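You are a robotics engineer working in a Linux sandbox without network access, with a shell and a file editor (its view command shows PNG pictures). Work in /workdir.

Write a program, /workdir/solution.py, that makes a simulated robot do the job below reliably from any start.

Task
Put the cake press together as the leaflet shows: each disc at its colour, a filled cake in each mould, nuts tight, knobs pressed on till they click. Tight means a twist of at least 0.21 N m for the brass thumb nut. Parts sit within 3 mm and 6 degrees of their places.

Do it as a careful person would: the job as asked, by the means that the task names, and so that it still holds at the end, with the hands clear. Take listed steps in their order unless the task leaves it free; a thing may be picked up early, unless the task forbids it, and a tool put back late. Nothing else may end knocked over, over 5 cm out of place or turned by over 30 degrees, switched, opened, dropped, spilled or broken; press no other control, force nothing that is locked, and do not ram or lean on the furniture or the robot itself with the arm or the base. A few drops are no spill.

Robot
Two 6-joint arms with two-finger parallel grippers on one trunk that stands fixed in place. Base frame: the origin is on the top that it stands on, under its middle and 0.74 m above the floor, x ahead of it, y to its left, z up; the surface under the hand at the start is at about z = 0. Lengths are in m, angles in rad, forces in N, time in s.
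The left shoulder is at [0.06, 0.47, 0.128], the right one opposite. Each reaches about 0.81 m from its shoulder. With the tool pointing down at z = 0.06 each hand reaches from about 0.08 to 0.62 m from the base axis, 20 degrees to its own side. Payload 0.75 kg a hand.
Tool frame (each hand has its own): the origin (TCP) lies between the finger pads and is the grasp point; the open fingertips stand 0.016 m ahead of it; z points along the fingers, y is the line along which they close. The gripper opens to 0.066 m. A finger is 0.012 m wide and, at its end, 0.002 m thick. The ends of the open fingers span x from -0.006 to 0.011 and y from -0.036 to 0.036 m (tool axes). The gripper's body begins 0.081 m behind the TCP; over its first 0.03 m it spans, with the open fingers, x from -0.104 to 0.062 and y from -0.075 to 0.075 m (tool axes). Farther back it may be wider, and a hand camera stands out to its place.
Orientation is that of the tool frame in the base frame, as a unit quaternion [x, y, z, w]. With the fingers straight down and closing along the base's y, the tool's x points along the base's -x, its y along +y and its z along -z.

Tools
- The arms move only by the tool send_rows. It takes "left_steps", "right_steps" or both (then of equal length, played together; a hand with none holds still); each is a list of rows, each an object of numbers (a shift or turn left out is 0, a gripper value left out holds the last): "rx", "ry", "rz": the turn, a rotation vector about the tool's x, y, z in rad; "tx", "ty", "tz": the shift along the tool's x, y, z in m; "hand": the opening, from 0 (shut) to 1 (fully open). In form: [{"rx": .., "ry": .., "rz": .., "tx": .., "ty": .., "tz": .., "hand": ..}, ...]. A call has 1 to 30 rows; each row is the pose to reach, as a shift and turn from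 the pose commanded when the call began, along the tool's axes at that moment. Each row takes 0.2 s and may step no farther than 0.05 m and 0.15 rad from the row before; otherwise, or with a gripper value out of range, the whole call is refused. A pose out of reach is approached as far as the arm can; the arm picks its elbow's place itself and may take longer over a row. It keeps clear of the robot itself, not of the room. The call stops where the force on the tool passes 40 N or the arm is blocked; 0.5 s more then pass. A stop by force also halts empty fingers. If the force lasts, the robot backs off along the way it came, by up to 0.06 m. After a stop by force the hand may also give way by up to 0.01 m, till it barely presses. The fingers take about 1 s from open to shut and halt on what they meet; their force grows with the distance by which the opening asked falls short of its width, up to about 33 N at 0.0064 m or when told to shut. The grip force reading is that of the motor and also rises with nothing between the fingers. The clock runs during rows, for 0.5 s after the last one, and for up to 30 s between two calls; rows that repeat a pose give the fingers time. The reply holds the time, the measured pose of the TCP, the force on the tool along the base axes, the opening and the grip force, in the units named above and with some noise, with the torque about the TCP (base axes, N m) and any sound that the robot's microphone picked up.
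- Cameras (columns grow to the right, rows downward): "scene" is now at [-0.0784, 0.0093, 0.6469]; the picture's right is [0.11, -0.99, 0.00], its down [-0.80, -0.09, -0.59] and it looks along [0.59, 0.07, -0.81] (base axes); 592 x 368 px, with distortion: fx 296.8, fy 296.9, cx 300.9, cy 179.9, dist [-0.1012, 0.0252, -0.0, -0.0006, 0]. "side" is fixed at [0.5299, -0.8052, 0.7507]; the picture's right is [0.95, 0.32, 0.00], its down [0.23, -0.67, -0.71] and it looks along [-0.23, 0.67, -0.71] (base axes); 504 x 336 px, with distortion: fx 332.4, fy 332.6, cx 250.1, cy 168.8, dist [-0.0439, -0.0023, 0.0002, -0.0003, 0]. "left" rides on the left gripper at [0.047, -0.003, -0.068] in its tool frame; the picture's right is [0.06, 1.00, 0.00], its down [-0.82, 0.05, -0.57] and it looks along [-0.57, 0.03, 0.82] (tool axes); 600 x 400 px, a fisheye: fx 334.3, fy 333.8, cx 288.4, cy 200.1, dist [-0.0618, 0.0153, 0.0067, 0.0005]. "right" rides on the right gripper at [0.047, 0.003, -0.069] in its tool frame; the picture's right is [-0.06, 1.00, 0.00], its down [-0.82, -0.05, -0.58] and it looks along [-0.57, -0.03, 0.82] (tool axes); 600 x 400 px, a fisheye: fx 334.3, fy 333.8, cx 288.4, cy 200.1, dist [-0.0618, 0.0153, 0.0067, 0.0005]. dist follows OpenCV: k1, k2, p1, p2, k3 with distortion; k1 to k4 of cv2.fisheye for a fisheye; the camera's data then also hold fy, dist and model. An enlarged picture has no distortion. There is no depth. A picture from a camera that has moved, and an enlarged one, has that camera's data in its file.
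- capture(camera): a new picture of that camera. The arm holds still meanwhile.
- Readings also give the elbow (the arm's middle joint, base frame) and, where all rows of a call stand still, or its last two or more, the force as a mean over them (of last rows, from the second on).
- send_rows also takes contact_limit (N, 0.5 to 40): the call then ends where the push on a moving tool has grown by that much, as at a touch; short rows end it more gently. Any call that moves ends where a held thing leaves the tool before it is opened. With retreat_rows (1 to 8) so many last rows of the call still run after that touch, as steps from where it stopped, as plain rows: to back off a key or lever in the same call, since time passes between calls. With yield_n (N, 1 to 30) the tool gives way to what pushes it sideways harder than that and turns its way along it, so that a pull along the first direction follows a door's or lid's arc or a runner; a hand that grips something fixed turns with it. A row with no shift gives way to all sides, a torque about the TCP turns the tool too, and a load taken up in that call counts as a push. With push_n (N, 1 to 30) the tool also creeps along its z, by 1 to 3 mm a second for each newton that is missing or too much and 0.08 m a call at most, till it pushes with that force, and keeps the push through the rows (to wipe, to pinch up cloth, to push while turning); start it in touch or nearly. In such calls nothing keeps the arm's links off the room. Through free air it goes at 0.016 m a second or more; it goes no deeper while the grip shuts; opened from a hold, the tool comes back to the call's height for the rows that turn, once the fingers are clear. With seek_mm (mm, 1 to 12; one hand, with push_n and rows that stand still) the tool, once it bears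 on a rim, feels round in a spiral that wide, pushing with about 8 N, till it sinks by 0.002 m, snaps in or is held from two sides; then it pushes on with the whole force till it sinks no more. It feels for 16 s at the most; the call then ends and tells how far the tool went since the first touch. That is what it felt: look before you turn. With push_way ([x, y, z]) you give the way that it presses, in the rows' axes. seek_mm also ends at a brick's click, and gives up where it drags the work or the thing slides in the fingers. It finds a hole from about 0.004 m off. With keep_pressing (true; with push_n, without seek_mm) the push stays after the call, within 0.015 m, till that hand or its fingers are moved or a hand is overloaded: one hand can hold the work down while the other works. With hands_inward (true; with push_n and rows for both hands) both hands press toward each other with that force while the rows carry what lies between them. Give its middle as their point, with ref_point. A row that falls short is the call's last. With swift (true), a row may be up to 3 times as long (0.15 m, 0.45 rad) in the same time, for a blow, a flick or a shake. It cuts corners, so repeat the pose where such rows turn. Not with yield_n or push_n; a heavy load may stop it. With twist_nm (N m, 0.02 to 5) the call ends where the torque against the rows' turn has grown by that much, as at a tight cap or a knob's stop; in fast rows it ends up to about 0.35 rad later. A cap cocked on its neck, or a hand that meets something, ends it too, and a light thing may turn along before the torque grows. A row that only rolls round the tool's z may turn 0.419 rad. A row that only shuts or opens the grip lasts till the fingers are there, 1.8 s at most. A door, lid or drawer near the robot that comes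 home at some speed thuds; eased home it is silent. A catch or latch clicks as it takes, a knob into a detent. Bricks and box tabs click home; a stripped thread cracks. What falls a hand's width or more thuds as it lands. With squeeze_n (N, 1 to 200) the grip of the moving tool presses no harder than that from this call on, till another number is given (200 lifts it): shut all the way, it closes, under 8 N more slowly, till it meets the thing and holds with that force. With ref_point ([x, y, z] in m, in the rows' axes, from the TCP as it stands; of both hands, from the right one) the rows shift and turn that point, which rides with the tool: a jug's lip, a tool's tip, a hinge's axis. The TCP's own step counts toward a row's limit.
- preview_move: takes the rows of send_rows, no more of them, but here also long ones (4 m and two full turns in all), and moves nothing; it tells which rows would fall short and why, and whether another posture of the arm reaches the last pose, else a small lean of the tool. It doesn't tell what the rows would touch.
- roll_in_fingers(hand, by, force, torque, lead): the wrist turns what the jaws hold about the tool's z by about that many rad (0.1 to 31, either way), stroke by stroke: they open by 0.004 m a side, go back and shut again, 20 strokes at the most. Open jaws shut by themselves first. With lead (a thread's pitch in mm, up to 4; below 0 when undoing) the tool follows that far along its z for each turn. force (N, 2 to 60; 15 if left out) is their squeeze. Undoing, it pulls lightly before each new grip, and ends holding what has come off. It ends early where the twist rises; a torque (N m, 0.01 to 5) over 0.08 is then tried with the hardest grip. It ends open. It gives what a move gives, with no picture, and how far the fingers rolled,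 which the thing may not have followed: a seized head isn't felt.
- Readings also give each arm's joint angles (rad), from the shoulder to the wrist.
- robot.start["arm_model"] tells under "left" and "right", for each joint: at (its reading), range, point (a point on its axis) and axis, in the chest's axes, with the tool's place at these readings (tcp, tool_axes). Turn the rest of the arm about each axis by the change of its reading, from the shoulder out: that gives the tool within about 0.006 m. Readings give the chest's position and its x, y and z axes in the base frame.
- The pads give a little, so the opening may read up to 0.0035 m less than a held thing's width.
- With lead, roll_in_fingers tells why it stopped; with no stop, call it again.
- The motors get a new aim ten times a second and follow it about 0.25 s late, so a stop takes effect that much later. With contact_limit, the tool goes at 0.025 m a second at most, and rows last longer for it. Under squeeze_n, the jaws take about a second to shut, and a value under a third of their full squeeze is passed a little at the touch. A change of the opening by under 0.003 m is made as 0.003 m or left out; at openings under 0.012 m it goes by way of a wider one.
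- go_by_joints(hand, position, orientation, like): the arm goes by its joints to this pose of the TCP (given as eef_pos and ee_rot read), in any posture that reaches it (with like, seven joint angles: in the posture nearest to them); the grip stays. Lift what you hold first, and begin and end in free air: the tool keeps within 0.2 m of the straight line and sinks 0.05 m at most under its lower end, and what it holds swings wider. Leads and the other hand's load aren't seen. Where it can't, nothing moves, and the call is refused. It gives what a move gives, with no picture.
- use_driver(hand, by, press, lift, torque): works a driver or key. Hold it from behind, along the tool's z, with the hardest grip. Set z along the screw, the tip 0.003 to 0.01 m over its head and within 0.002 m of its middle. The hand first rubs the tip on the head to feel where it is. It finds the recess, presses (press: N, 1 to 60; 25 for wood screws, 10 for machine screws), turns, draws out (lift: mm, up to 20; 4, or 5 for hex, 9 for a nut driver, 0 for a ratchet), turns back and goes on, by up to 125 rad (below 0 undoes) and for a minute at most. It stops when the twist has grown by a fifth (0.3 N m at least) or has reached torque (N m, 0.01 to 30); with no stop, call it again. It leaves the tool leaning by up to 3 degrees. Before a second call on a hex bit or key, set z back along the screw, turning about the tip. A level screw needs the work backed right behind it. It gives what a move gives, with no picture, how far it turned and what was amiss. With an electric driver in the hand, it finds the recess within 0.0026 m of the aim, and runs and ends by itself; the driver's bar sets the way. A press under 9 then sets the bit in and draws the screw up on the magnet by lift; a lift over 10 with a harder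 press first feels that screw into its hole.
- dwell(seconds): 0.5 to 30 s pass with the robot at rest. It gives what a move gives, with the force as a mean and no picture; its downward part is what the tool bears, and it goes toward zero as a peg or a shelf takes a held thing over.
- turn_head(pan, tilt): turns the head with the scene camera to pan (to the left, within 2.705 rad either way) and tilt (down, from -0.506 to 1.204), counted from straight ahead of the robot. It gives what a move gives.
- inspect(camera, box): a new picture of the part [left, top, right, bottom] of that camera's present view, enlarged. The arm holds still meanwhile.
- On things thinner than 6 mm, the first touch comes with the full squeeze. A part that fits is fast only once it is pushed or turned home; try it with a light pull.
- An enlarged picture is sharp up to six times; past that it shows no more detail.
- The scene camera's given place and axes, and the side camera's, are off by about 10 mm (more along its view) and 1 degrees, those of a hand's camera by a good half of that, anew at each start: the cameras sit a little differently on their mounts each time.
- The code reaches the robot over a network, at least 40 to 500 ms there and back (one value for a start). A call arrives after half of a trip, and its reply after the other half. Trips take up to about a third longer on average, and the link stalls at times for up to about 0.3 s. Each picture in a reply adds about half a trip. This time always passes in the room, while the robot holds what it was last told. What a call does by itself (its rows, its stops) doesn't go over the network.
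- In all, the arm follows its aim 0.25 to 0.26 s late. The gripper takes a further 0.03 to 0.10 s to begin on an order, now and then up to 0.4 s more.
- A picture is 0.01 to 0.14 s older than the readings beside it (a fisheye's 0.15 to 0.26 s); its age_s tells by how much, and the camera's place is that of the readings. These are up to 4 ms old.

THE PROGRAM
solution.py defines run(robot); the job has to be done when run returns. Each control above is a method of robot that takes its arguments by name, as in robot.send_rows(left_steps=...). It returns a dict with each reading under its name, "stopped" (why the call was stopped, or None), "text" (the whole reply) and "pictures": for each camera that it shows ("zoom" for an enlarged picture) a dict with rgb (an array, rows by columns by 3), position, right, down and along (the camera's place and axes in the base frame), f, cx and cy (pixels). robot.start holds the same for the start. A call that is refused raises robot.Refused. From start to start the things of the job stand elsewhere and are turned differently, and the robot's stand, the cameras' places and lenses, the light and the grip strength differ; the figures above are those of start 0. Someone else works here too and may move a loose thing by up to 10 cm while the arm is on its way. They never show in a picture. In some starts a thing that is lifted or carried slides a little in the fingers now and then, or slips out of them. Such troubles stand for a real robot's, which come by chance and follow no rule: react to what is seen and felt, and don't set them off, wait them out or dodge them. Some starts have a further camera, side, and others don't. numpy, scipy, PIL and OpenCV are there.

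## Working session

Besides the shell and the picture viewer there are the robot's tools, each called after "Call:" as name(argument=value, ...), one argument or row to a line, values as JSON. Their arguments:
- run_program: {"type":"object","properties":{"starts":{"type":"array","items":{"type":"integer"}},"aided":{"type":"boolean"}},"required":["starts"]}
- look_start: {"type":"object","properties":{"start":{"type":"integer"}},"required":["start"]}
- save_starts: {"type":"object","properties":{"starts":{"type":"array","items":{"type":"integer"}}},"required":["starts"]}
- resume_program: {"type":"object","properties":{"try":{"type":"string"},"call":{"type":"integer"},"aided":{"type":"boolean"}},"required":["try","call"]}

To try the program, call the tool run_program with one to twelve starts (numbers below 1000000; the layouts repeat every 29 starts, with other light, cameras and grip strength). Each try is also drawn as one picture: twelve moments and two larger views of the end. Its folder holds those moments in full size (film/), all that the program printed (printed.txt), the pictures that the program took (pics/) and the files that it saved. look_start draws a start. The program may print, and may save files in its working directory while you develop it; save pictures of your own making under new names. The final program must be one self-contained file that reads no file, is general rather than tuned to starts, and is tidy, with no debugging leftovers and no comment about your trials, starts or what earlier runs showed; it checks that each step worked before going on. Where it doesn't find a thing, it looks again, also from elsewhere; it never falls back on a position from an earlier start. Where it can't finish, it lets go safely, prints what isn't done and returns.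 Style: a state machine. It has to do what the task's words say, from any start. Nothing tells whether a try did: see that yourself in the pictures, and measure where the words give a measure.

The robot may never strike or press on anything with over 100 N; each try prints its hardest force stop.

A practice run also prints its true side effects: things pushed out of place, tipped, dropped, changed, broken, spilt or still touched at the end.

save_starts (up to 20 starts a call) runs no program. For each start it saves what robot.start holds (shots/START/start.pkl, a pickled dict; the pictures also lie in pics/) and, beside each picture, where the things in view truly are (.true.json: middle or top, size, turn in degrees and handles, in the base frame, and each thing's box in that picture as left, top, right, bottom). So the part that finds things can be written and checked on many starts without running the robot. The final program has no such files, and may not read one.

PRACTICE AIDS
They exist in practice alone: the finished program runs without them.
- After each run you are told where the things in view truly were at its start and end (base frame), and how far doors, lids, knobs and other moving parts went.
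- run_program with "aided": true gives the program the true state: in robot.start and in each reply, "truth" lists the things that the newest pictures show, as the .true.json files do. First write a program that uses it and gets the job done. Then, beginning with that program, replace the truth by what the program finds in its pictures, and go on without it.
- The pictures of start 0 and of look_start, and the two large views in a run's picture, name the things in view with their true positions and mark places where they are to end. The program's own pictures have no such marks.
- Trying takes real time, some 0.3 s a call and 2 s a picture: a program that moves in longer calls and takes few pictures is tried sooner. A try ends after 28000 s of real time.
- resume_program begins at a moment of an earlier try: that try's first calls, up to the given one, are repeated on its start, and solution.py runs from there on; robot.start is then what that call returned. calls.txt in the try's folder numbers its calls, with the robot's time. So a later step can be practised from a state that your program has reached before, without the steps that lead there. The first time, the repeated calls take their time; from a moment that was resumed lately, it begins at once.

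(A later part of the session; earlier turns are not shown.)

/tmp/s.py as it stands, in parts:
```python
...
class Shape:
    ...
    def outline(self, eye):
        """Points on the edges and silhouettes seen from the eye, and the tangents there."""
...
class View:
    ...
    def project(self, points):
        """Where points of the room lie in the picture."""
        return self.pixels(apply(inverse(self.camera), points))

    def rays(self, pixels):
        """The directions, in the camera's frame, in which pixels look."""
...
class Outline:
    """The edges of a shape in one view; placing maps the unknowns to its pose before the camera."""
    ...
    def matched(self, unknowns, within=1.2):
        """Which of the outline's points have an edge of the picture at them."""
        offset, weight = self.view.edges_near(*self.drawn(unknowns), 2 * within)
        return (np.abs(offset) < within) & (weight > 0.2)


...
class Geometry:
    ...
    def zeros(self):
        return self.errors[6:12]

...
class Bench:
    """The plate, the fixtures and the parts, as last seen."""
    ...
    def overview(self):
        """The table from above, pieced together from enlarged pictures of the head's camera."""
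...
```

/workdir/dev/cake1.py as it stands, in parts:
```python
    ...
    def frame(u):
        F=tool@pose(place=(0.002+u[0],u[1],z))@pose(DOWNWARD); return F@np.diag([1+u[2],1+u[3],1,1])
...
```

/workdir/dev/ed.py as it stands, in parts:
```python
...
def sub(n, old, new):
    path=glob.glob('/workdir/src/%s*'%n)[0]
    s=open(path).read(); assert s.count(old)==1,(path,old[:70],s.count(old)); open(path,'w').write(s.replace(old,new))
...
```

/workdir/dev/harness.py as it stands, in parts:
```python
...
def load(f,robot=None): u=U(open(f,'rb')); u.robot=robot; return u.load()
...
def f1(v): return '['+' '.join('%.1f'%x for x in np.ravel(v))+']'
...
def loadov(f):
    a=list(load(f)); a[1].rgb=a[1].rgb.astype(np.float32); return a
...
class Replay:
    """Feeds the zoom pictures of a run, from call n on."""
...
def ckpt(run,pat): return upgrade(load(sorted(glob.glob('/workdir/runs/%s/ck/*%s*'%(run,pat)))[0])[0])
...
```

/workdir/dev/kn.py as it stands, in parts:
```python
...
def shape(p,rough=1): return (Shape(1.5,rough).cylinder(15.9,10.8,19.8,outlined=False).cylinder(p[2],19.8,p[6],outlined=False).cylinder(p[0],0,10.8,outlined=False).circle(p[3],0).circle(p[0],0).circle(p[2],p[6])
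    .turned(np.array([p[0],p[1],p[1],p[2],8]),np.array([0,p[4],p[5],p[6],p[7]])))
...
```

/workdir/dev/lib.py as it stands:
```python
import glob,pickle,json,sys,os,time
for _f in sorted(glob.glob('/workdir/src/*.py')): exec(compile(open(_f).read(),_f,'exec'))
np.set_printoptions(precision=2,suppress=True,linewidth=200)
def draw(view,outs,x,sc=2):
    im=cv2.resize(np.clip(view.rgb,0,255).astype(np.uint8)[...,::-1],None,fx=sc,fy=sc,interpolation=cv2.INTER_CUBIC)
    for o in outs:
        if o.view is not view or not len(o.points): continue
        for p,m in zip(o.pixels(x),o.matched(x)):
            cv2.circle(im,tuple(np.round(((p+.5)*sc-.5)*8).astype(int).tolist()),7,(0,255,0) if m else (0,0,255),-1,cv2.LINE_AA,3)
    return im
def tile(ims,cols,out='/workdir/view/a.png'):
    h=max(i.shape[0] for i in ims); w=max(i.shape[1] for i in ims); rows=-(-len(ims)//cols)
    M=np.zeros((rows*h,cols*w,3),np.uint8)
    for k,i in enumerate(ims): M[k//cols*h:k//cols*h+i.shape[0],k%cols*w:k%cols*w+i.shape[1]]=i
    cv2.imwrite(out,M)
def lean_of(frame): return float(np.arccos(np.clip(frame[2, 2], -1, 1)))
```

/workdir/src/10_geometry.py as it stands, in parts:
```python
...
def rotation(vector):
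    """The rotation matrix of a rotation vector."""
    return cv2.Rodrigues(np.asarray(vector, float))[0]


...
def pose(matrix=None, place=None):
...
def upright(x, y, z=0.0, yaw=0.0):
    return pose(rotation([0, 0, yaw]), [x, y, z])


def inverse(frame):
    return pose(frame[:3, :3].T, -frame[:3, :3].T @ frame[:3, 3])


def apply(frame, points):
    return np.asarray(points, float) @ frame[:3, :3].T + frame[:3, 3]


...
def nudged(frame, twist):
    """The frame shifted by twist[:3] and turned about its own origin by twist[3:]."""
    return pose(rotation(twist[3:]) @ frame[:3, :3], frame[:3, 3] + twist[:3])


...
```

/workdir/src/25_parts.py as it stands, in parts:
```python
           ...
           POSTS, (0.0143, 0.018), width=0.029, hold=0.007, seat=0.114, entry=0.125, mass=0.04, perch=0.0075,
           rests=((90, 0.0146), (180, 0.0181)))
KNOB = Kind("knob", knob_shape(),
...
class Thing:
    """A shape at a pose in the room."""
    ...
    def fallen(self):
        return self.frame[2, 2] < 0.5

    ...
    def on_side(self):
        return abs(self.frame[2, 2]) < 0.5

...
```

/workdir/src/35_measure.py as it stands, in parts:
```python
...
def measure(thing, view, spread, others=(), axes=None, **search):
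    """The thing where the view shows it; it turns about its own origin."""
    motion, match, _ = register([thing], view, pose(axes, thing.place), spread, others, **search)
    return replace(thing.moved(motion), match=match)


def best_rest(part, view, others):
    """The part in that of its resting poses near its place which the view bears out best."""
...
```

View /workdir/runs/042_start19/film.png

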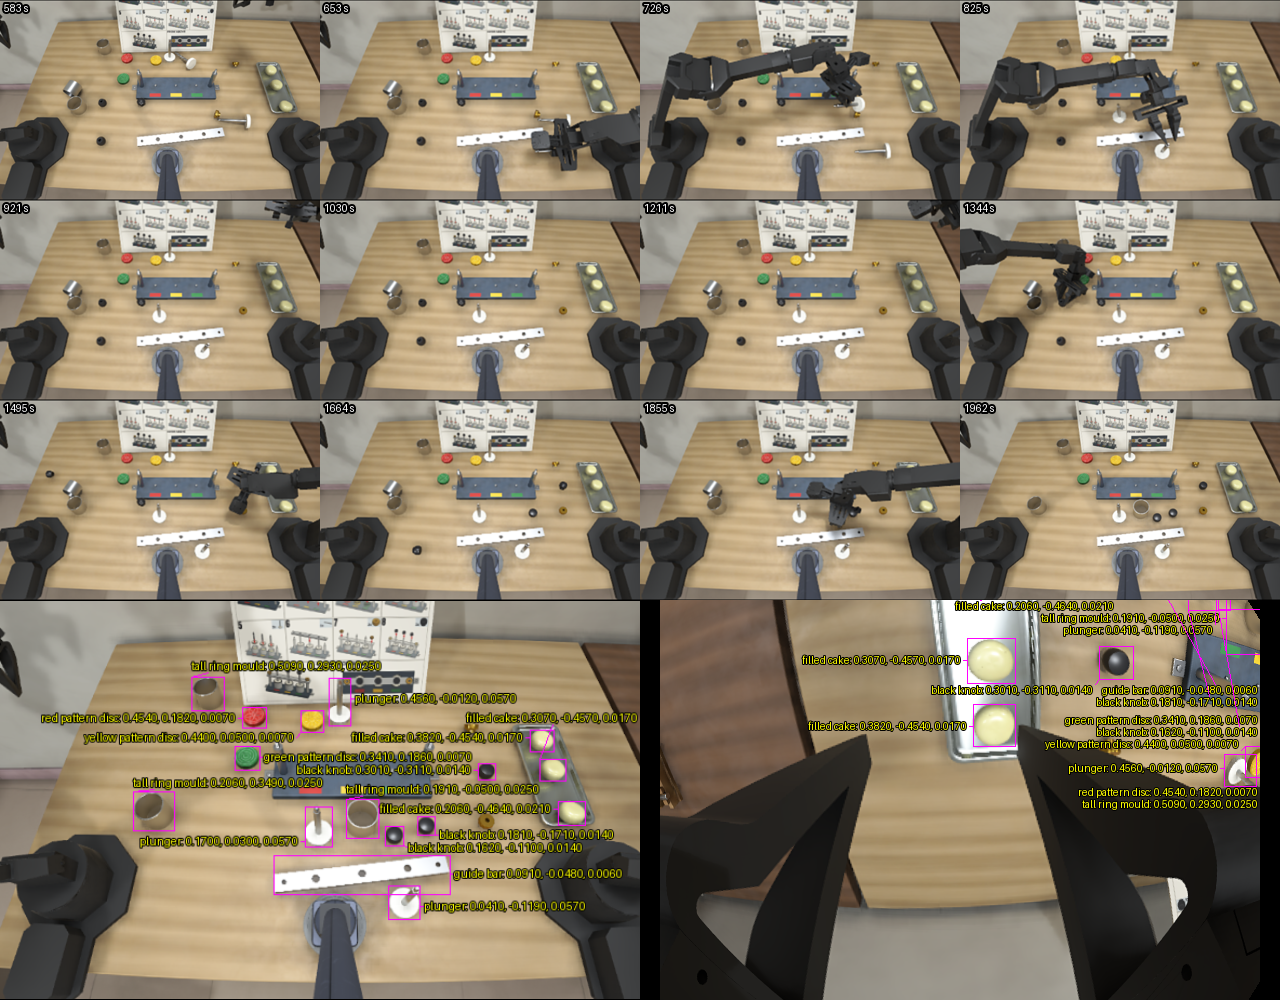

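```bash
cd /workdir/dev
grep -n -B0 -A0 "ov" ../runs/042_start19/log.txt | awk -F: '$1>0' | grep -n "nut" | sed -n 1,60p | cut -c1-120; cat crop.py
```

```text
123:155:    ov123 find_part nut m=0.57 [0.4 0.1 -0.1 0.0 0.0 35.7]
124:156:    ov124 best_rest nut m=0.33 [0.1 -0.6 -0.0 0.0 0.0 -0.0]
125:157:    ov125 best_rest nut m=0.22 [7.3 -11.9 0.0 0.0 0.0 -68.1]
126:158:    ov126 best_rest nut m=0.25 [0.6 2.4 -0.0 -0.0 0.0 225.3]
127:159:    ov127 best_rest nut m=0.23 [0.2 -12.8 0.0 0.0 0.0 156.8]
128:160:    ov128 best_rest nut m=0.37 [-2.1 0.7 0.0 0.0 0.0 31.8]
129:161:    ov129 best_rest nut m=0.32 [-0.4 -0.3 0.0 -0.0 -0.0 107.7]
130:162:    ov130 best_rest nut m=0.17 [-8.4 1.9 -0.0 -0.0 0.0 -178.5]
131:163:    ov131 best_rest nut m=0.30 [7.9 0.2 0.0 -0.0 0.0 166.3]
132:164:    ov132 best_rest nut m=0.26 [-10.4 4.3 0.0 -0.0 0.0 161.8]
133:165:    ov133 best_rest nut m=0.56 [-0.8 0.1 -0.0 -0.0 0.0 42.3]
134:166:    ov134 best_rest nut m=0.26 [-10.0 2.7 0.0 0.0 -0.0 -247.7]
135:167:    ov135 best_rest nut m=0.21 [-8.3 5.0 0.0 0.0 0.0 -26.1]
136:168:    ov136 best_rest nut m=0.16 [-10.9 2.4 -0.0 -0.0 -0.0 6.6]
137:169:    ov137 best_rest nut m=0.36 [-2.1 0.6 0.0 0.0 0.0 30.4]
138:170:    ov138 best_rest nut m=0.38 [0.3 -0.4 -0.0 0.0 0.0 43.6]
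139:171:    ov139 best_rest nut m=0.22 [-8.8 -6.1 -0.0 0.0 -0.0 -194.4]
140:172:    ov140 best_rest nut m=0.20 [1.5 8.2 0.0 -0.0 -0.0 160.3]
141:173:    ov141 best_rest nut m=0.19 [-11.8 -5.4 -0.0 -0.0 0.0 194.8]
142:174:    ov142 best_rest nut m=0.34 [-1.2 0.2 -0.0 -0.0 0.0 41.2]
143:175:    ov143 best_rest nut m=0.35 [0.6 -2.2 0.0 -0.0 -0.0 -0.0]
144:176:    ov144 find_part nut m=0.63 [0.1 -0.5 0.0 -0.0 0.0 -27.9]
145:177:    ov145 best_rest nut m=0.39 [-0.5 0.2 0.0 -0.0 0.0 -0.0]
146:178:    ov146 best_rest nut m=0.23 [8.0 -12.6 0.0 0.0 0.0 -101.2]
147:179:    ov147 best_rest nut m=0.25 [0.4 -0.8 0.0 0.0 0.0 -112.0]
148:180:    ov148 best_rest nut m=0.18 [3.2 -11.4 -0.0 0.0 -0.0 89.3]
149:181:    ov149 best_rest nut m=0.26 [-2.9 -11.4 0.0 -0.0 -0.0 155.4]
150:182:    ov150 best_rest nut m=0.19 [-0.3 3.8 -0.0 -0.0 -0.0 23.8]
151:183:    ov151 best_rest nut m=0.20 [1.7 -3.2 -0.0 0.0 -0.0 -31.5]
152:184:    ov152 best_rest nut m=0.19 [7.5 1.0 0.0 -0.0 0.0 240.6]
153:185:    ov153 best_rest nut m=0.26 [-8.1 3.7 -0.0 0.0 -0.0 173.9]
154:186:    ov154 best_rest nut m=0.61 [0.3 0.4 0.0 0.0 -0.0 13.5]
155:187:    ov155 best_rest nut m=0.24 [2.8 -0.3 -0.0 -0.0 0.0 -130.0]
156:188:    ov156 best_rest nut m=0.14 [-6.5 6.5 -0.0 -0.0 -0.0 135.6]
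157:189:    ov157 best_rest nut m=0.15 [-8.4 1.8 0.0 -0.0 -0.0 105.0]
158:190:    ov158 best_rest nut m=0.24 [-3.8 -14.1 0.0 -0.0 -0.0 105.9]
159:191:    ov159 best_rest nut m=0.30 [-3.0 -12.2 0.0 0.0 0.0 -115.5]
160:192:    ov160 best_rest nut m=0.14 [-6.4 -7.2 0.0 0.0 -0.0 -61.5]
161:193:    ov161 best_rest nut m=0.18 [2.3 7.5 0.0 -0.0 0.0 202.8]
162:194:    ov162 best_rest nut m=0.20 [-12.0 -4.5 0.0 -0.0 0.0 164.3]
163:195:    ov163 best_rest nut m=0.36 [-0.3 0.7 0.0 -0.0 0.0 25.0]
164:196:    ov164 best_rest nut m=0.29 [1.5 -2.8 0.0 -0.0 -0.0 -0.0]
165:199:    ov165 part_in_fingers nut m=0.80 [-0.2 -0.0 -0.0 -0.0 0.0 0.0]
166:200:    ov166 part_in_fingers nut m=0.79 [-0.1 -0.1 -0.0 0.1 0.0 -0.0]
167:201:    ov167 part_in_fingers nut m=0.79 [-0.1 -0.1 -0.0 0.1 0.0 -0.0]
168:203:    ov168 part_in_fingers nut m=0.74 [-0.2 -0.0 -0.0 0.0 0.0 -0.0]
169:204:    ov169 part_in_fingers nut m=0.73 [-0.1 -0.1 -0.2 0.5 0.0 -0.0]
170:205:    ov170 part_in_fingers nut m=0.74 [-0.1 -0.1 -0.2 0.4 0.0 -0.0]
171:209:    ov171 find_placed nut m=0.63 [0.0 -0.2 0.0 0.0 0.0 0.0]
172:213:    ov172 find_part nut m=0.31 [1.2 -1.2 -0.1 0.0 0.0 53.5]
173:214:    ov173 best_rest nut m=0.32 [3.5 -1.5 0.0 -0.0 -0.0 -0.0]
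174:215:    ov174 best_rest nut m=0.35 [-3.2 1.4 -0.0 -0.0 0.0 -200.8]
175:216:    ov175 best_rest nut m=0.25 [-2.6 -2.5 0.0 0.0 0.0 103.7]
176:217:    ov176 best_rest nut m=0.27 [0.5 -1.9 -0.0 -0.0 -0.0 99.9]
177:218:    ov177 best_rest nut m=0.30 [1.1 -1.2 -0.0 -0.0 -0.0 -129.3]
178:219:    ov178 best_rest nut m=0.29 [5.7 -2.3 0.0 0.0 0.0 43.3]
179:220:    ov179 best_rest nut m=0.29 [5.7 -2.3 0.0 -0.0 0.0 -304.5]
180:221:    ov180 best_rest nut m=0.24 [-2.0 -1.4 -0.0 0.0 -0.0 -121.2]
181:222:    ov181 best_rest nut m=0.18 [1.2 3.6 -0.0 0.0 -0.0 -128.2]
182:223:    ov182 best_rest nut m=0.23 [2.8 7.4 -0.0 0.0 -0.0 120.2]
"""crop.py RUNPREFIX start:n ... : enlarged crops with the refitted outline (raw left, overlay right if RAW=1)"""
from harness import *
def crop(a,size=330,raw=False,margin=1.5):
    things,view,pivot,spread,others,trials,blur,tries=a
    m,match,_=lib.register(*a); p=view.project(np.vstack([visible_edges(t.moved(m),view,[])[:,:3] for t in things]))
    c=(p.max(0)+p.min(0))/2; h=max((p.max(0)-p.min(0)).max()/2*margin,20); sc=size/2/h
    im=overlay(things,view,m,others,sc) if not raw else draw(view,[],0,sc)
    im=cv2.getRectSubPix(im,(size,size),tuple((c*sc).tolist())); cv2.putText(im,'%.2f'%match,(3,14),0,.5,(255,255,255)); return im
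if __name__=='__main__':
    ims=[]
    for w in sys.argv[2:]:
        s,n=w.split(':'); a=loadov('/workdir/runs/%s_start%s/ov/%s.pkl'%(sys.argv[1],s,n))
        if os.environ.get('RAW'): ims.append(crop(a,raw=True))
        ims.append(crop(a))
    tile(ims,4)
```

```bash
cd /workdir/dev; grep "find_part nut" ../runs/042_start19/log.txt | cut -c1-100; RAW=1 python crop.py 042 19:172 19:144 $(grep "find_part nut" ../runs/042_start19/log.txt | sed -n '6p;7p' | awk '{print "19:" substr($1,3)}')
```

```text
    ov123 find_part nut m=0.57 [0.4 0.1 -0.1 0.0 0.0 35.7]
    ov144 find_part nut m=0.63 [0.1 -0.5 0.0 -0.0 0.0 -27.9]
    ov172 find_part nut m=0.31 [1.2 -1.2 -0.1 0.0 0.0 53.5]
    ov193 find_part nut m=0.68 [-0.0 0.7 -0.0 -0.0 -0.0 0.0]
    ov214 find_part nut m=0.69 [0.2 -0.1 -0.0 -0.0 0.0 -0.0]
    ov235 find_part nut m=0.18 [-5.8 0.2 0.0 -0.0 -0.0 15.8]
    ov256 find_part nut m=0.37 [1.0 -1.1 -0.2 0.0 0.0 54.4]
    ov277 find_part nut m=0.26 [-7.5 -0.4 -0.0 -0.0 0.0 -99.8]
    ov298 find_part nut m=0.35 [0.9 -1.1 -0.1 0.0 0.0 46.0]
    ov319 find_part nut m=0.24 [-7.4 -0.5 -0.0 -0.0 0.0 -78.4]
    ov340 find_part nut m=0.33 [1.2 -1.2 -0.2 0.0 0.0 48.0]
```

View /workdir/view/a.png

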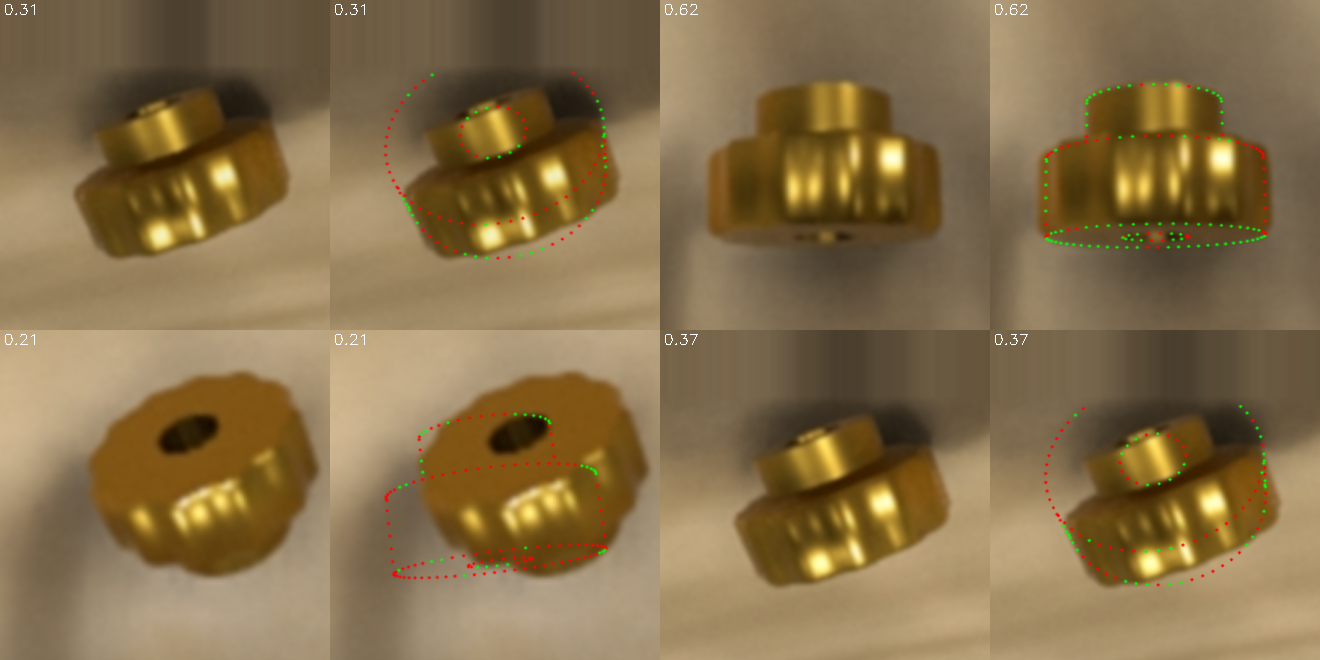

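```bash
cd /workdir/dev; cat ed.py; cat > t.py <<'E'
from ed import *
sub('25','rests=((90, 0.0146), (180, 0.0181)))','rests=((54, 0.0073), (90, 0.0146), (180, 0.0181)))')
sub('25','return self.frame[2, 2] < 0.5','return self.frame[2, 2] < 0.8')
sub('25','return abs(self.frame[2, 2]) < 0.5','return abs(self.frame[2, 2]) < 0.8')
E
python t.py; cat > t.py <<'E'
from harness import *
for n in (172,235,256,277,123,144,193,214):
    a=loadov('/workdir/runs/042_start19/ov/%d.pkl'%n)
    p=a[0][0]; s=best_rest(p,a[1],a[4])
    f=measure(s,a[1],(.003,.003,.003,.1,.1,.1),a[4])
    print(n,'%.2f tilt %.0f'%(s.match,lean_of(s.frame)/DEG),f1(s.place*1000),'free: %.2f tilt %.1f'%(f.match,lean_of(f.frame)/DEG),f1(f.place*1000))
plan,truth,b=load('/workdir/runs/038_start19/plan.pkl')
for xy in((.421,-.304),(.172,-.195)):
  s=best_rest(Thing(NUT.shape,upright(*xy),NUT),plan,b.fixtures); print('%.2f tilt %.0f'%(s.match,lean_of(s.frame)/DEG),f1(s.place*1000))
E
python t.py
```

```text
import glob
def sub(n, old, new):
    path=glob.glob('/workdir/src/%s*'%n)[0]
    s=open(path).read(); assert s.count(old)==1,(path,old[:70],s.count(old)); open(path,'w').write(s.replace(old,new))
def between(n, a, b, new):
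    """replace from the start of a up to (not including) b"""
    path=glob.glob('/workdir/src/%s*'%n)[0]
    s=open(path).read(); assert s.count(a)==1,(path,a,s.count(a)); i=s.index(a); j=s.index(b,i+len(a)) if b else len(s); open(path,'w').write(s[:i]+new+s[j:])
172 0.41 tilt 54 [403.4 -302.1 7.3] free: 0.53 tilt 45.7 [404.2 -301.5 7.1]
235 0.41 tilt 0 [415.6 -302.1 0.0] free: 0.47 tilt 3.2 [416.0 -302.3 1.9]
256 0.40 tilt 54 [414.1 -302.0 7.3] free: 0.38 tilt 54.4 [414.8 -302.3 7.0]
277 0.42 tilt 0 [415.5 -302.2 0.0] free: 0.55 tilt 3.5 [415.9 -302.7 3.3]
123 0.56 tilt 90 [171.4 -195.3 14.6] free: 0.52 tilt 90.5 [171.5 -195.5 13.8]
144 0.61 tilt 90 [171.4 -194.8 14.6] free: 0.62 tilt 90.0 [171.4 -194.8 14.6]
193 0.68 tilt 0 [190.0 -289.5 -0.0] free: 0.68 tilt 1.4 [190.1 -289.7 -0.9]
214 0.69 tilt 0 [190.2 -289.6 0.0] free: 0.65 tilt 1.6 [190.5 -289.8 -0.7]
0.52 tilt 54 [419.5 -295.5 7.3]
0.69 tilt 90 [171.9 -195.4 14.6]
```

```bash
cd /workdir/dev; cat > t.py <<'E'
from harness import *
A=[loadov('/workdir/runs/042_start19/ov/%d.pkl'%n) for n in (172,235)]
V=[a[1] for a in A]
# triangulate the blob's middle
def ray(v,px): return v.camera[:3,3],(v.rays(px)@v.camera[:3,:3].T)[0]
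ims=[draw(v,[],0,1) for v in V]
pl=Bench(Replay('042_start19')); 
B=ckpt('042_start19','0387_CHOOSE').bench; B.robot=Replay('042_start19'); plan=B.overview()
c=plan.project(np.array([.418,-.302,.01])); im=draw(plan,[],0,1); ims.append(cv2.resize(cv2.getRectSubPix(im,(80,80),tuple(c.tolist())),(400,400),interpolation=cv2.INTER_CUBIC))
tile(ims,2)
for v in V: print(f1(v.camera[:3,3]*1000),v.camera[:3,2])
E
python t.py
```

```text
[324.4 -262.8 73.9] [ 0.92 -0.38 -0.08]
[391.0 -297.7 147.2] [ 0.09  0.   -1.  ]
```

View /workdir/view/a.png

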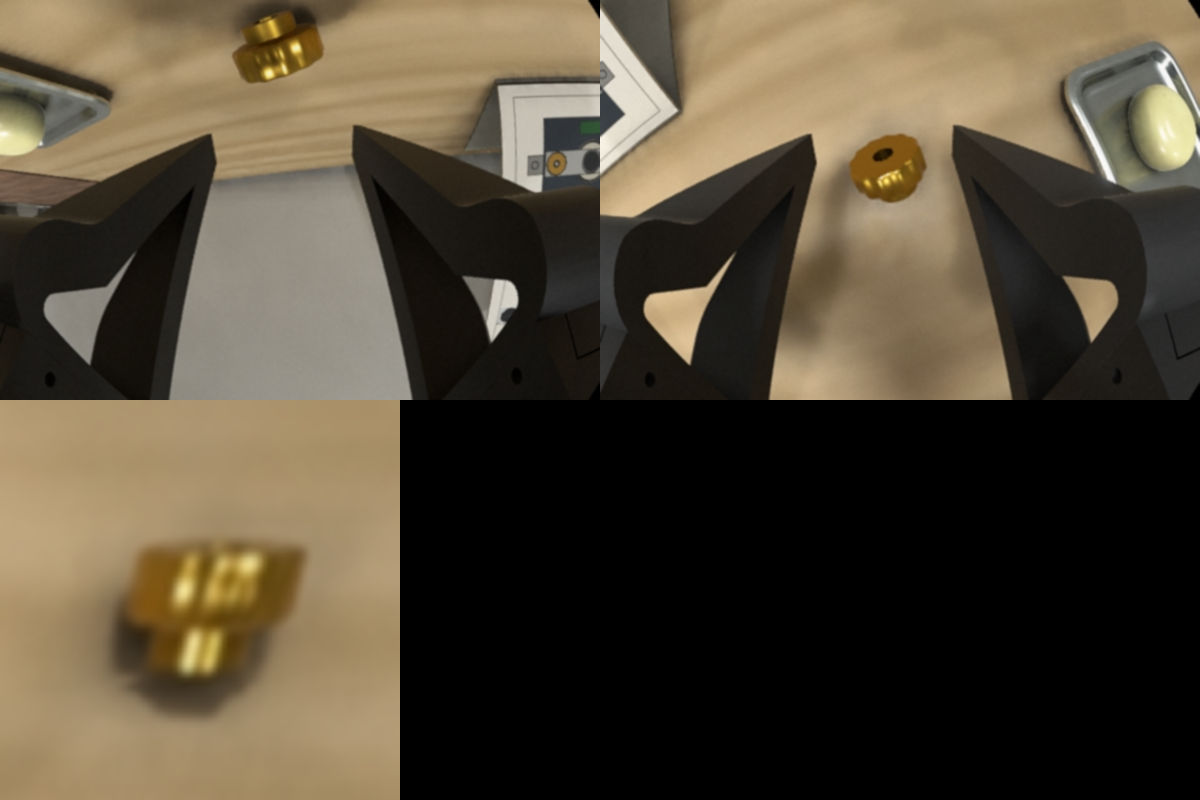

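```bash
cd /workdir/dev; cat > t.py <<'E'
from harness import *
A=[loadov('/workdir/runs/042_start19/ov/%d.pkl'%n) for n in (172,235)]
V=[a[1] for a in A]
B=ckpt('042_start19','0387_CHOOSE').bench; B.robot=Replay('042_start19'); V.append(B.overview())
res=[]
for tilt in (35,45,55):
 for yaw in range(60,121,15):
  for x in (.412,.416,.42):
   fr=pose(rotation(yaw*DEG*UP)@rotation([tilt*DEG,0,0]),(x,-.303,.0065))
   for reaches in((10,8,6,5),(5,4,3,3),(3,2,2)):
    outs=[]
    for v in V:
        p,t=NUT.shape.outline(apply(inverse(fr),v.camera[:3,3])); outs.append(Outline(v,p,t,lambda u,v=v,fr=fr:inverse(v.camera)@nudged(fr,u)))
    u,_=fit(outs,np.zeros(6),[.01]*3+[.3]*3,reaches); m=[o.matched(u).mean() for o in outs]; fr=nudged(fr,u)
   res.append((sum(m),m,fr,outs,u))
res.sort(key=lambda r:-r[0])
for s,m,fr,_,_ in res[:5]: print(np.array(m),'%.1f'%(lean_of(fr)/DEG),f1(fr[:3,3]*1000),fr[:3,2])
s,m,fr,outs,u=res[0]
tile([cv2.getRectSubPix(draw(v,outs,u,4),(400,400),tuple((4*v.project(apply(fr,[0,0,.01]))).tolist())) for v in V],3)
E
python t.py
```

```text
[0.51 0.73 0.59] 46.8 [407.2 -302.9 5.7] [0.73 0.03 0.68]
[0.55 0.74 0.53] 46.7 [407.2 -302.8 5.7] [0.73 0.02 0.69]
[0.55 0.72 0.55] 46.7 [407.2 -302.8 5.7] [0.73 0.02 0.69]
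[0.54 0.73 0.54] 46.8 [407.1 -302.8 5.7] [0.73 0.02 0.68]
[0.55 0.72 0.54] 46.7 [407.2 -302.8 5.7] [0.73 0.02 0.69]
```

View /workdir/view/a.png

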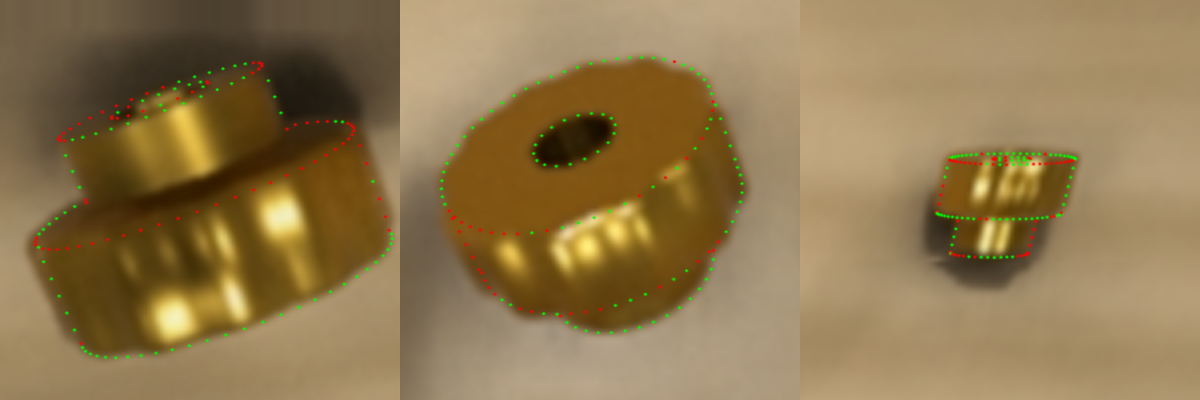

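```bash
cd /workdir/dev; cat > t.py <<'E'
from ed import *
sub('25','(54, 0.0073)','(47, 0.0058)')
E
python t.py
cat > t.py <<'E'
from harness import *
for n in (172,235,256,277,123,144,193,214):
    a=loadov('/workdir/runs/042_start19/ov/%d.pkl'%n)
    p=a[0][0]; s=best_rest(p,a[1],a[4])
    print(n,'%.2f tilt %.0f'%(s.match,lean_of(s.frame)/DEG),f1(s.place*1000))
plan,truth,b=load('/workdir/runs/038_start19/plan.pkl')
for xy in((.421,-.304),(.172,-.195)):
  s=best_rest(Thing(NUT.shape,upright(*xy),NUT),plan,b.fixtures); print('%.2f tilt %.0f'%(s.match,lean_of(s.frame)/DEG),f1(s.place*1000))
E
python t.py; cat ck.py; python ck.py 037 | cut -c1-220
```

```text
172 0.54 tilt 47 [406.9 -302.8 5.8]
235 0.70 tilt 47 [407.1 -302.9 5.8]
256 0.50 tilt 47 [407.0 -302.8 5.8]
277 0.69 tilt 47 [407.1 -302.9 5.8]
123 0.56 tilt 90 [171.4 -195.3 14.6]
144 0.61 tilt 90 [171.4 -194.8 14.6]
193 0.68 tilt 0 [190.0 -289.5 -0.0]
214 0.69 tilt 0 [190.2 -289.6 0.0]
0.60 tilt 47 [408.1 -302.6 5.8]
0.69 tilt 90 [171.9 -195.4 14.6]
import glob,re,sys
for f in sorted(glob.glob('/workdir/runs/%s*/log.txt'%sys.argv[1])):
    out=f.split('/')[3][9:]+':'; m=None
    for l in open(f):
        if 'cake_in' in l: m=l.split()[3][3:]
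        elif 'VERIFY' in l and m:
            v=[x.split() for x in re.findall(r'\[([^]]*)\]',l)]
            out+=' %s(%s,%s|%s)'%(m,v[0][0],v[0][1],'%.0f,%.0f,t%s'%(float(v[1][0])-.7,float(v[1][1]),l.split()[-1]) if len(v)>1 else '?'); m=None
        elif l.startswith('CHOOSE') and 'cake' in l: out+='\n   l'+l.split()[-3]
        elif l.split()[0] in('LEVEL_CAKE','CENTRE_CAKE'): out+=' '+l.split()[0][0]
    print(out.replace(',t0)',')'))
11:
   l0 .78(0.9,-0.5|2,0)
   l0 .79(-1.4,1.0|-2,2)
   l0 .87(1.4,-1.0|2,-2)
15:
   l10 .77(-3.3,0.4|-3,1) C .75(-0.4,-0.5|-1,-0)
   l0 .81(-2.4,0.2|-3,-0) C .80(-0.0,-0.1|-1,-0)
   l0 .80(-0.5,-1.7|-0,-3) C .81(-1.4,-0.7|-0,-1)Traceback (most recent call last):
  File "/workdir/dev/ck.py", line 8, in <module>
    out+=' %s(%s,%s|%s)'%(m,v[0][0],v[0][1],'%.0f,%.0f,t%s'%(float(v[1][0])-.7,float(v[1][1]),l.split()[-1]) if len(v)>1 else '?'); m=None
                            ~^^^
IndexError: list index out of range
```

```bash
cd /workdir/dev; head -20 ../runs/037_start17/calls.txt; ls ../runs/037_start17/pics | head -20; grep -c cake_in ../runs/03[1-7]*/log.txt; grep -A3 "cake_in" ../runs/037_start17/log.txt | grep -v "^--" | cut -c1-150 | head -50
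```

```text
1 1.8 s go_by_joints
2 4.2 s go_by_joints
3 5.6 s turn_head
4 5.9 s inspect
5 6.3 s inspect
6 6.6 s inspect
7 7.0 s inspect
8 7.4 s inspect
9 7.8 s inspect
10 8.2 s inspect
11 8.5 s inspect
12 8.9 s inspect
13 28.6 s go_by_joints
14 30.3 s send_rows
15 30.6 s capture
16 33.3 s send_rows
17 33.6 s capture
18 35.6 s go_by_joints
19 41.2 s send_rows
20 41.5 s capture
000_left.json
000_left.png
000_right.json
000_right.png
000_scene.json
000_scene.png
000_side.json
000_side.png
005_zoom.json
005_zoom.png
006_zoom.json
006_zoom.png
007_zoom.json
007_zoom.png
008_zoom.json
008_zoom.png
009_zoom.json
009_zoom.png
010_zoom.json
010_zoom.png
../runs/031_start12/log.txt:0
../runs/032_start19/log.txt:0
../runs/032_start28/log.txt:0
../runs/033_start19/log.txt:9
../runs/034_start19/log.txt:0
../runs/035_start19/log.txt:0
../runs/036_start19/log.txt:0
../runs/037_start11/log.txt:3
../runs/037_start15/log.txt:6
../runs/037_start17/log.txt:38
../runs/037_start20/log.txt:6
../runs/037_start22/log.txt:0
../runs/037_start23/log.txt:27
../runs/037_start25/log.txt:9
../runs/037_start26/log.txt:6
../runs/037_start27/log.txt:6
../runs/037_start28/log.txt:5
    ov119 cake_in cake m=0.78 [1.3 -1.9 0.0 0.0 0.0 -0.0]
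  VERIFY_CAKE #283 t=580 cpu=0.1 part-goal [0.0 -3.5 0.0] tilt 0.0 TRUE [0.6 -3.1 0.0] tilt 0
  CENTRE_CAKE #284 t=594 cpu=0.0 
  VIEW_CAKE #291 t=599 cpu=0.3 
    ov121 cake_in cake m=0.83 [-0.6 -1.5 0.0 0.0 -0.0 0.0]
  VERIFY_CAKE #294 t=599 cpu=0.1 part-goal [-0.2 -1.4 0.0] tilt 0.0 TRUE [0.6 -1.1 0.0] tilt 0
  ACCEPT #295 t=599 cpu=0.0 
CHOOSE #295 t=599 cpu=0.1 cake 1 right final from [305.8 -460.8 4.0] lean 0 cost 0.0
    ov130 cake_in cake m=0.53 [1.5 4.4 0.0 -0.0 0.0 -0.0]
  VERIFY_CAKE #322 t=658 cpu=0.1 part-goal [1.4 6.2 0.0] tilt 0.0 TRUE [3.6 3.9 10.0] tilt 112
  LEVEL_CAKE #323 t=667 cpu=0.0 
  VIEW_CAKE #327 t=674 cpu=0.2 
    ov132 cake_in cake m=0.59 [1.1 5.2 0.0 -0.0 0.0 -0.0]
  VERIFY_CAKE #330 t=674 cpu=0.1 part-goal [1.8 6.7 0.0] tilt 0.0 TRUE [3.6 3.9 9.0] tilt 119
  CENTRE_CAKE #331 t=694 cpu=0.1 
  VIEW_CAKE #341 t=698 cpu=0.2 
    ov134 cake_in cake m=0.51 [-0.1 5.3 0.0 -0.0 -0.0 0.0]
  VERIFY_CAKE #344 t=698 cpu=0.1 part-goal [0.4 4.3 0.0] tilt 0.0 TRUE [1.6 2.9 9.0] tilt 122
  LEVEL_CAKE #345 t=708 cpu=0.0 
  VIEW_CAKE #349 t=715 cpu=0.2 
    ov136 cake_in cake m=0.33 [-1.3 -0.8 0.0 0.0 -0.0 -0.0]
  VERIFY_CAKE #352 t=715 cpu=0.1 part-goal [-0.7 -1.3 0.0] tilt 0.0 TRUE [1.6 0.9 0.0] tilt 180
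  CENTRE_CAKE #353 t=730 cpu=0.1 
  VIEW_CAKE #361 t=735 cpu=0.2 
    ov138 cake_in cake m=0.34 [-0.9 0.5 0.0 -0.0 -0.0 0.0]
  VERIFY_CAKE #364 t=735 cpu=0.1 part-goal [0.2 0.9 0.0] tilt 0.0 TRUE [2.6 1.9 0.0] tilt 180
  LEVEL_CAKE #365 t=745 cpu=0.0 
  VIEW_CAKE #369 t=751 cpu=0.2 
    ov140 cake_in cake m=0.37 [-1.2 -1.0 0.0 0.0 -0.0 -0.0]
!! Setback in VERIFY_CAKE: the cake does not lie right in its mould
  VERIFY_CAKE #372 t=751 cpu=0.1 part-goal [0.0 -0.4 0.0] tilt 0.0 TRUE [2.6 1.9 0.0] tilt 180
  RECOVER #373 t=754 cpu=0.0 
    ov142 cake_in cake m=0.44 [-1.0 -0.1 0.0 0.0 -0.0 -0.0]
  VERIFY_CAKE #391 t=783 cpu=0.1 part-goal [0.0 0.6 0.0] tilt 0.0 TRUE [2.6 1.9 0.0] tilt 180
  LEVEL_CAKE #392 t=793 cpu=0.0 
  VIEW_CAKE #396 t=800 cpu=0.2 
    ov144 cake_in cake m=0.30 [-1.4 -1.2 0.0 0.0 -0.0 0.0]
  VERIFY_CAKE #399 t=800 cpu=0.1 part-goal [-0.4 -0.9 0.0] tilt 0.0 TRUE [2.6 1.9 0.0] tilt 180
  CENTRE_CAKE #400 t=818 cpu=0.1 
  VIEW_CAKE #409 t=822 cpu=0.2 
    ov146 cake_in cake m=0.37 [-0.1 -0.9 0.0 0.0 -0.0 0.0]
  VERIFY_CAKE #412 t=822 cpu=0.1 part-goal [0.4 0.8 0.0] tilt 0.0 TRUE [2.6 1.9 0.0] tilt 180
  LEVEL_CAKE #413 t=832 cpu=0.0 
  VIEW_CAKE #417 t=839 cpu=0.2 
    ov148 cake_in cake m=0.40 [-0.5 -1.3 0.0 0.0 -0.0 -0.0]
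  VERIFY_CAKE #420 t=839 cpu=0.1 part-goal [-0.1 0.6 0.0] tilt 0.0 TRUE [2.6 1.9 0.0] tilt 180
  CENTRE_CAKE #421 t=857 cpu=0.1 
  VIEW_CAKE #430 t=862 cpu=0.2 
    ov150 cake_in cake m=0.38 [0.1 -0.8 0.0 0.0 0.0 0.0]
  VERIFY_CAKE #433 t=862 cpu=0.1 part-goal [0.2 -0.7 0.0] tilt 0.0 TRUE [2.6 -0.1 0.0] tilt 180
```

```bash
cd /workdir/dev; sed -i "s/elif 'VERIFY' in l and m:/elif 'VERIFY' in l and m and '!!' not in l:/" ck.py; python ck.py 03[37] | cut -c1-330; grep -A22 "^CHOOSE #295" ../runs/037_start17/log.txt | cut -c1-150
```

```text
19:
   l10
   l10
   l20
   l10 .75(4.2,-2.0|3,-2) C .72(-0.1,-2.1|1,-1) C .67(2.9,-0.8|2,-0) C .75(0.0,-2.6|-0,-1) C .71(1.9,0.2|1,-0) C .76(-0.5,-2.5|-0,-1)
   l0 .66(-0.4,-0.2|-1,-0)
   l0 .78(-3.0,0.0|-3,-1) C .82(-1.0,0.0|-1,-1)
11:
   l0 .78(0.9,-0.5|2,0)
   l0 .79(-1.4,1.0|-2,2)
   l0 .87(1.4,-1.0|2,-2)
15:
   l10 .77(-3.3,0.4|-3,1) C .75(-0.4,-0.5|-1,-0)
   l0 .81(-2.4,0.2|-3,-0) C .80(-0.0,-0.1|-1,-0)
   l0 .80(-0.5,-1.7|-0,-3) C .81(-1.4,-0.7|-0,-1)
17:
   l10 .78(0.0,-3.5|-0,-3) C .83(-0.2,-1.4|-0,-1)
   l0 .53(1.4,6.2|3,4,t112) L .59(1.8,6.7|3,4,t119) C .51(0.4,4.3|1,3,t122) L .33(-0.7,-1.3|1,1,t180) C .34(0.2,0.9|2,2,t180) L .37(0.0,-0.4|2,2,t180) .44(0.0,0.6|2,2,t180) L .30(-0.4,-0.9|2,2,t180) C .37(0.4,0.8|2,2,t180) L .40(-0.1,0.6|2,2,t180) C .38(0.2,-0.7|2,-0,t180) L .40(-0.3,-1.1|2,-0,t180) .50(0.1,-0.7|2,-0,t180) L .50
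20:
   l30 .72(-2.9,-0.4|-4,-1) C .81(0.6,-0.2|-1,0)
   l10 .72(1.3,-2.0|2,-2) C .70(-0.7,-1.6|0,-1)
   l0 .80(-1.6,0.9|-1,-1) C .84(-0.1,-0.3|0,-2)
22:
23:
   l20 .74(1.5,-2.8|1,-3) C .76(-0.0,-1.9|-0,-1) C .73(1.2,-1.0|1,-1)
   l0
   l10 .62(3.6,2.9|1,1,t180) C .40(-1.1,-1.1|-0,0,t180) C .59(3.7,2.9|1,0,t180) L .68(3.5,2.6|1,0,t180) C .65(2.0,1.9|-0,-1,t180) C .65(2.2,2.8|-0,0,t180) .60(2.2,2.9|-0,0,t180) L .65(2.1,3.0|-0,0,t180) C .62(1.7,1.7|-1,-1,t180) C .60(1.3,1.8|-1,-1,t180) C .59(1.7,2.7|-0,0,t180) L .57(2.0,2.6|-0,0,t180) .55(1.6,3.4|-0,0,t180) L 
   l0 .84(-1.3,0.9|-2,1)
25:
   l30 .64(2.1,-1.9|2,1,t180) C .66(1.6,-1.1|1,2,t180) C .68(1.2,-1.5|1,2,t180) C .65(0.8,-1.6|1,2,t180) C .64(1.0,-1.2|1,2,t180)
   l10 .70(0.9,-1.7|2,-3) C .81(0.1,-0.9|-0,0)
   l0 .83(3.0,-0.9|3,-2) C .90(1.3,-0.8|1,-2)
26:
   l0 .66(1.3,-2.4|1,-2) C .72(1.0,-1.0|1,-1)
   l0 .87(2.0,0.5|2,-0) C .80(0.0,0.1|-0,-0)
   l0 .81(-1.4,2.5|-0,2) C .83(-0.5,1.2|-0,-0)
27:
   l10 .81(-3.7,1.1|-4,2) C .89(-0.0,0.2|0,1)
   l0 .78(-2.7,-0.8|-4,-1) C .77(0.3,-0.6|-1,-1)
   l0 .79(3.4,0.1|3,-1) C .85(1.3,-0.2|1,-1)
28:
   l10 .74(-0.7,-0.5|-0,-0)
   l0 .79(2.8,-0.2|3,-1) C .82(1.0,0.6|1,-0)
   l0 .82(-3.9,-0.5|-3,-1) C .80(-1.6,0.0|-1,-1)
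CHOOSE #295 t=599 cpu=0.1 cake 1 right final from [305.8 -460.8 4.0] lean 0 cost 0.0
    ov122 find_part cake m=0.85 [-1.6 1.6 0.0 0.0 0.0 0.0]
    ov123 find_part cake m=0.80 [-0.1 0.1 0.1 0.0 0.0 0.0]
  APPROACH #295 t=621 cpu=0.2 
  GRASP #304 t=628 cpu=0.0 w=41.8 part-goal [5.8 -423.4 -10.2]
    ov124 part_in_fingers cake m=0.80 [-0.3 -0.0 -0.0 -0.0 0.0 -0.0]
  CARRY #307 t=640 cpu=0.3 w=41.8 part-goal [1.2 -1.4 49.5]
    ov125 part_in_fingers cake m=0.78 [-0.2 -0.0 -0.0 -0.0 0.0 -0.0]
    ov126 find_receiver mould m=0.75 [0.7 0.6 0.0 0.0 0.0 0.0]
    ov127 part_in_fingers cake m=0.78 [-0.2 -0.0 -0.0 -0.0 0.0 -0.0]
    ov128 find_receiver mould m=0.72 [-0.6 0.2 0.0 0.0 -0.0 0.0]
  ALIGN #311 t=646 cpu=0.1 w=41.8 part-goal [-0.3 1.0 39.4]
  LOWER #316 t=648 cpu=0.0 
  RELEASE #317 t=652 cpu=0.0 
  VIEW_CAKE #319 t=658 cpu=0.2 
    ov129 find_receiver mould m=0.81 [0.4 1.2 -0.0 -0.0 0.0 0.0]
    ov130 cake_in cake m=0.53 [1.5 4.4 0.0 -0.0 0.0 -0.0]
  VERIFY_CAKE #322 t=658 cpu=0.1 part-goal [1.4 6.2 0.0] tilt 0.0 TRUE [3.6 3.9 10.0] tilt 112
  LEVEL_CAKE #323 t=667 cpu=0.0 
  VIEW_CAKE #327 t=674 cpu=0.2 
    ov131 find_receiver mould m=0.86 [0.7 -0.3 -0.0 0.0 0.0 0.0]
    ov132 cake_in cake m=0.59 [1.1 5.2 0.0 -0.0 0.0 -0.0]
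  VERIFY_CAKE #330 t=674 cpu=0.1 part-goal [1.8 6.7 0.0] tilt 0.0 TRUE [3.6 3.9 9.0] tilt 119
```

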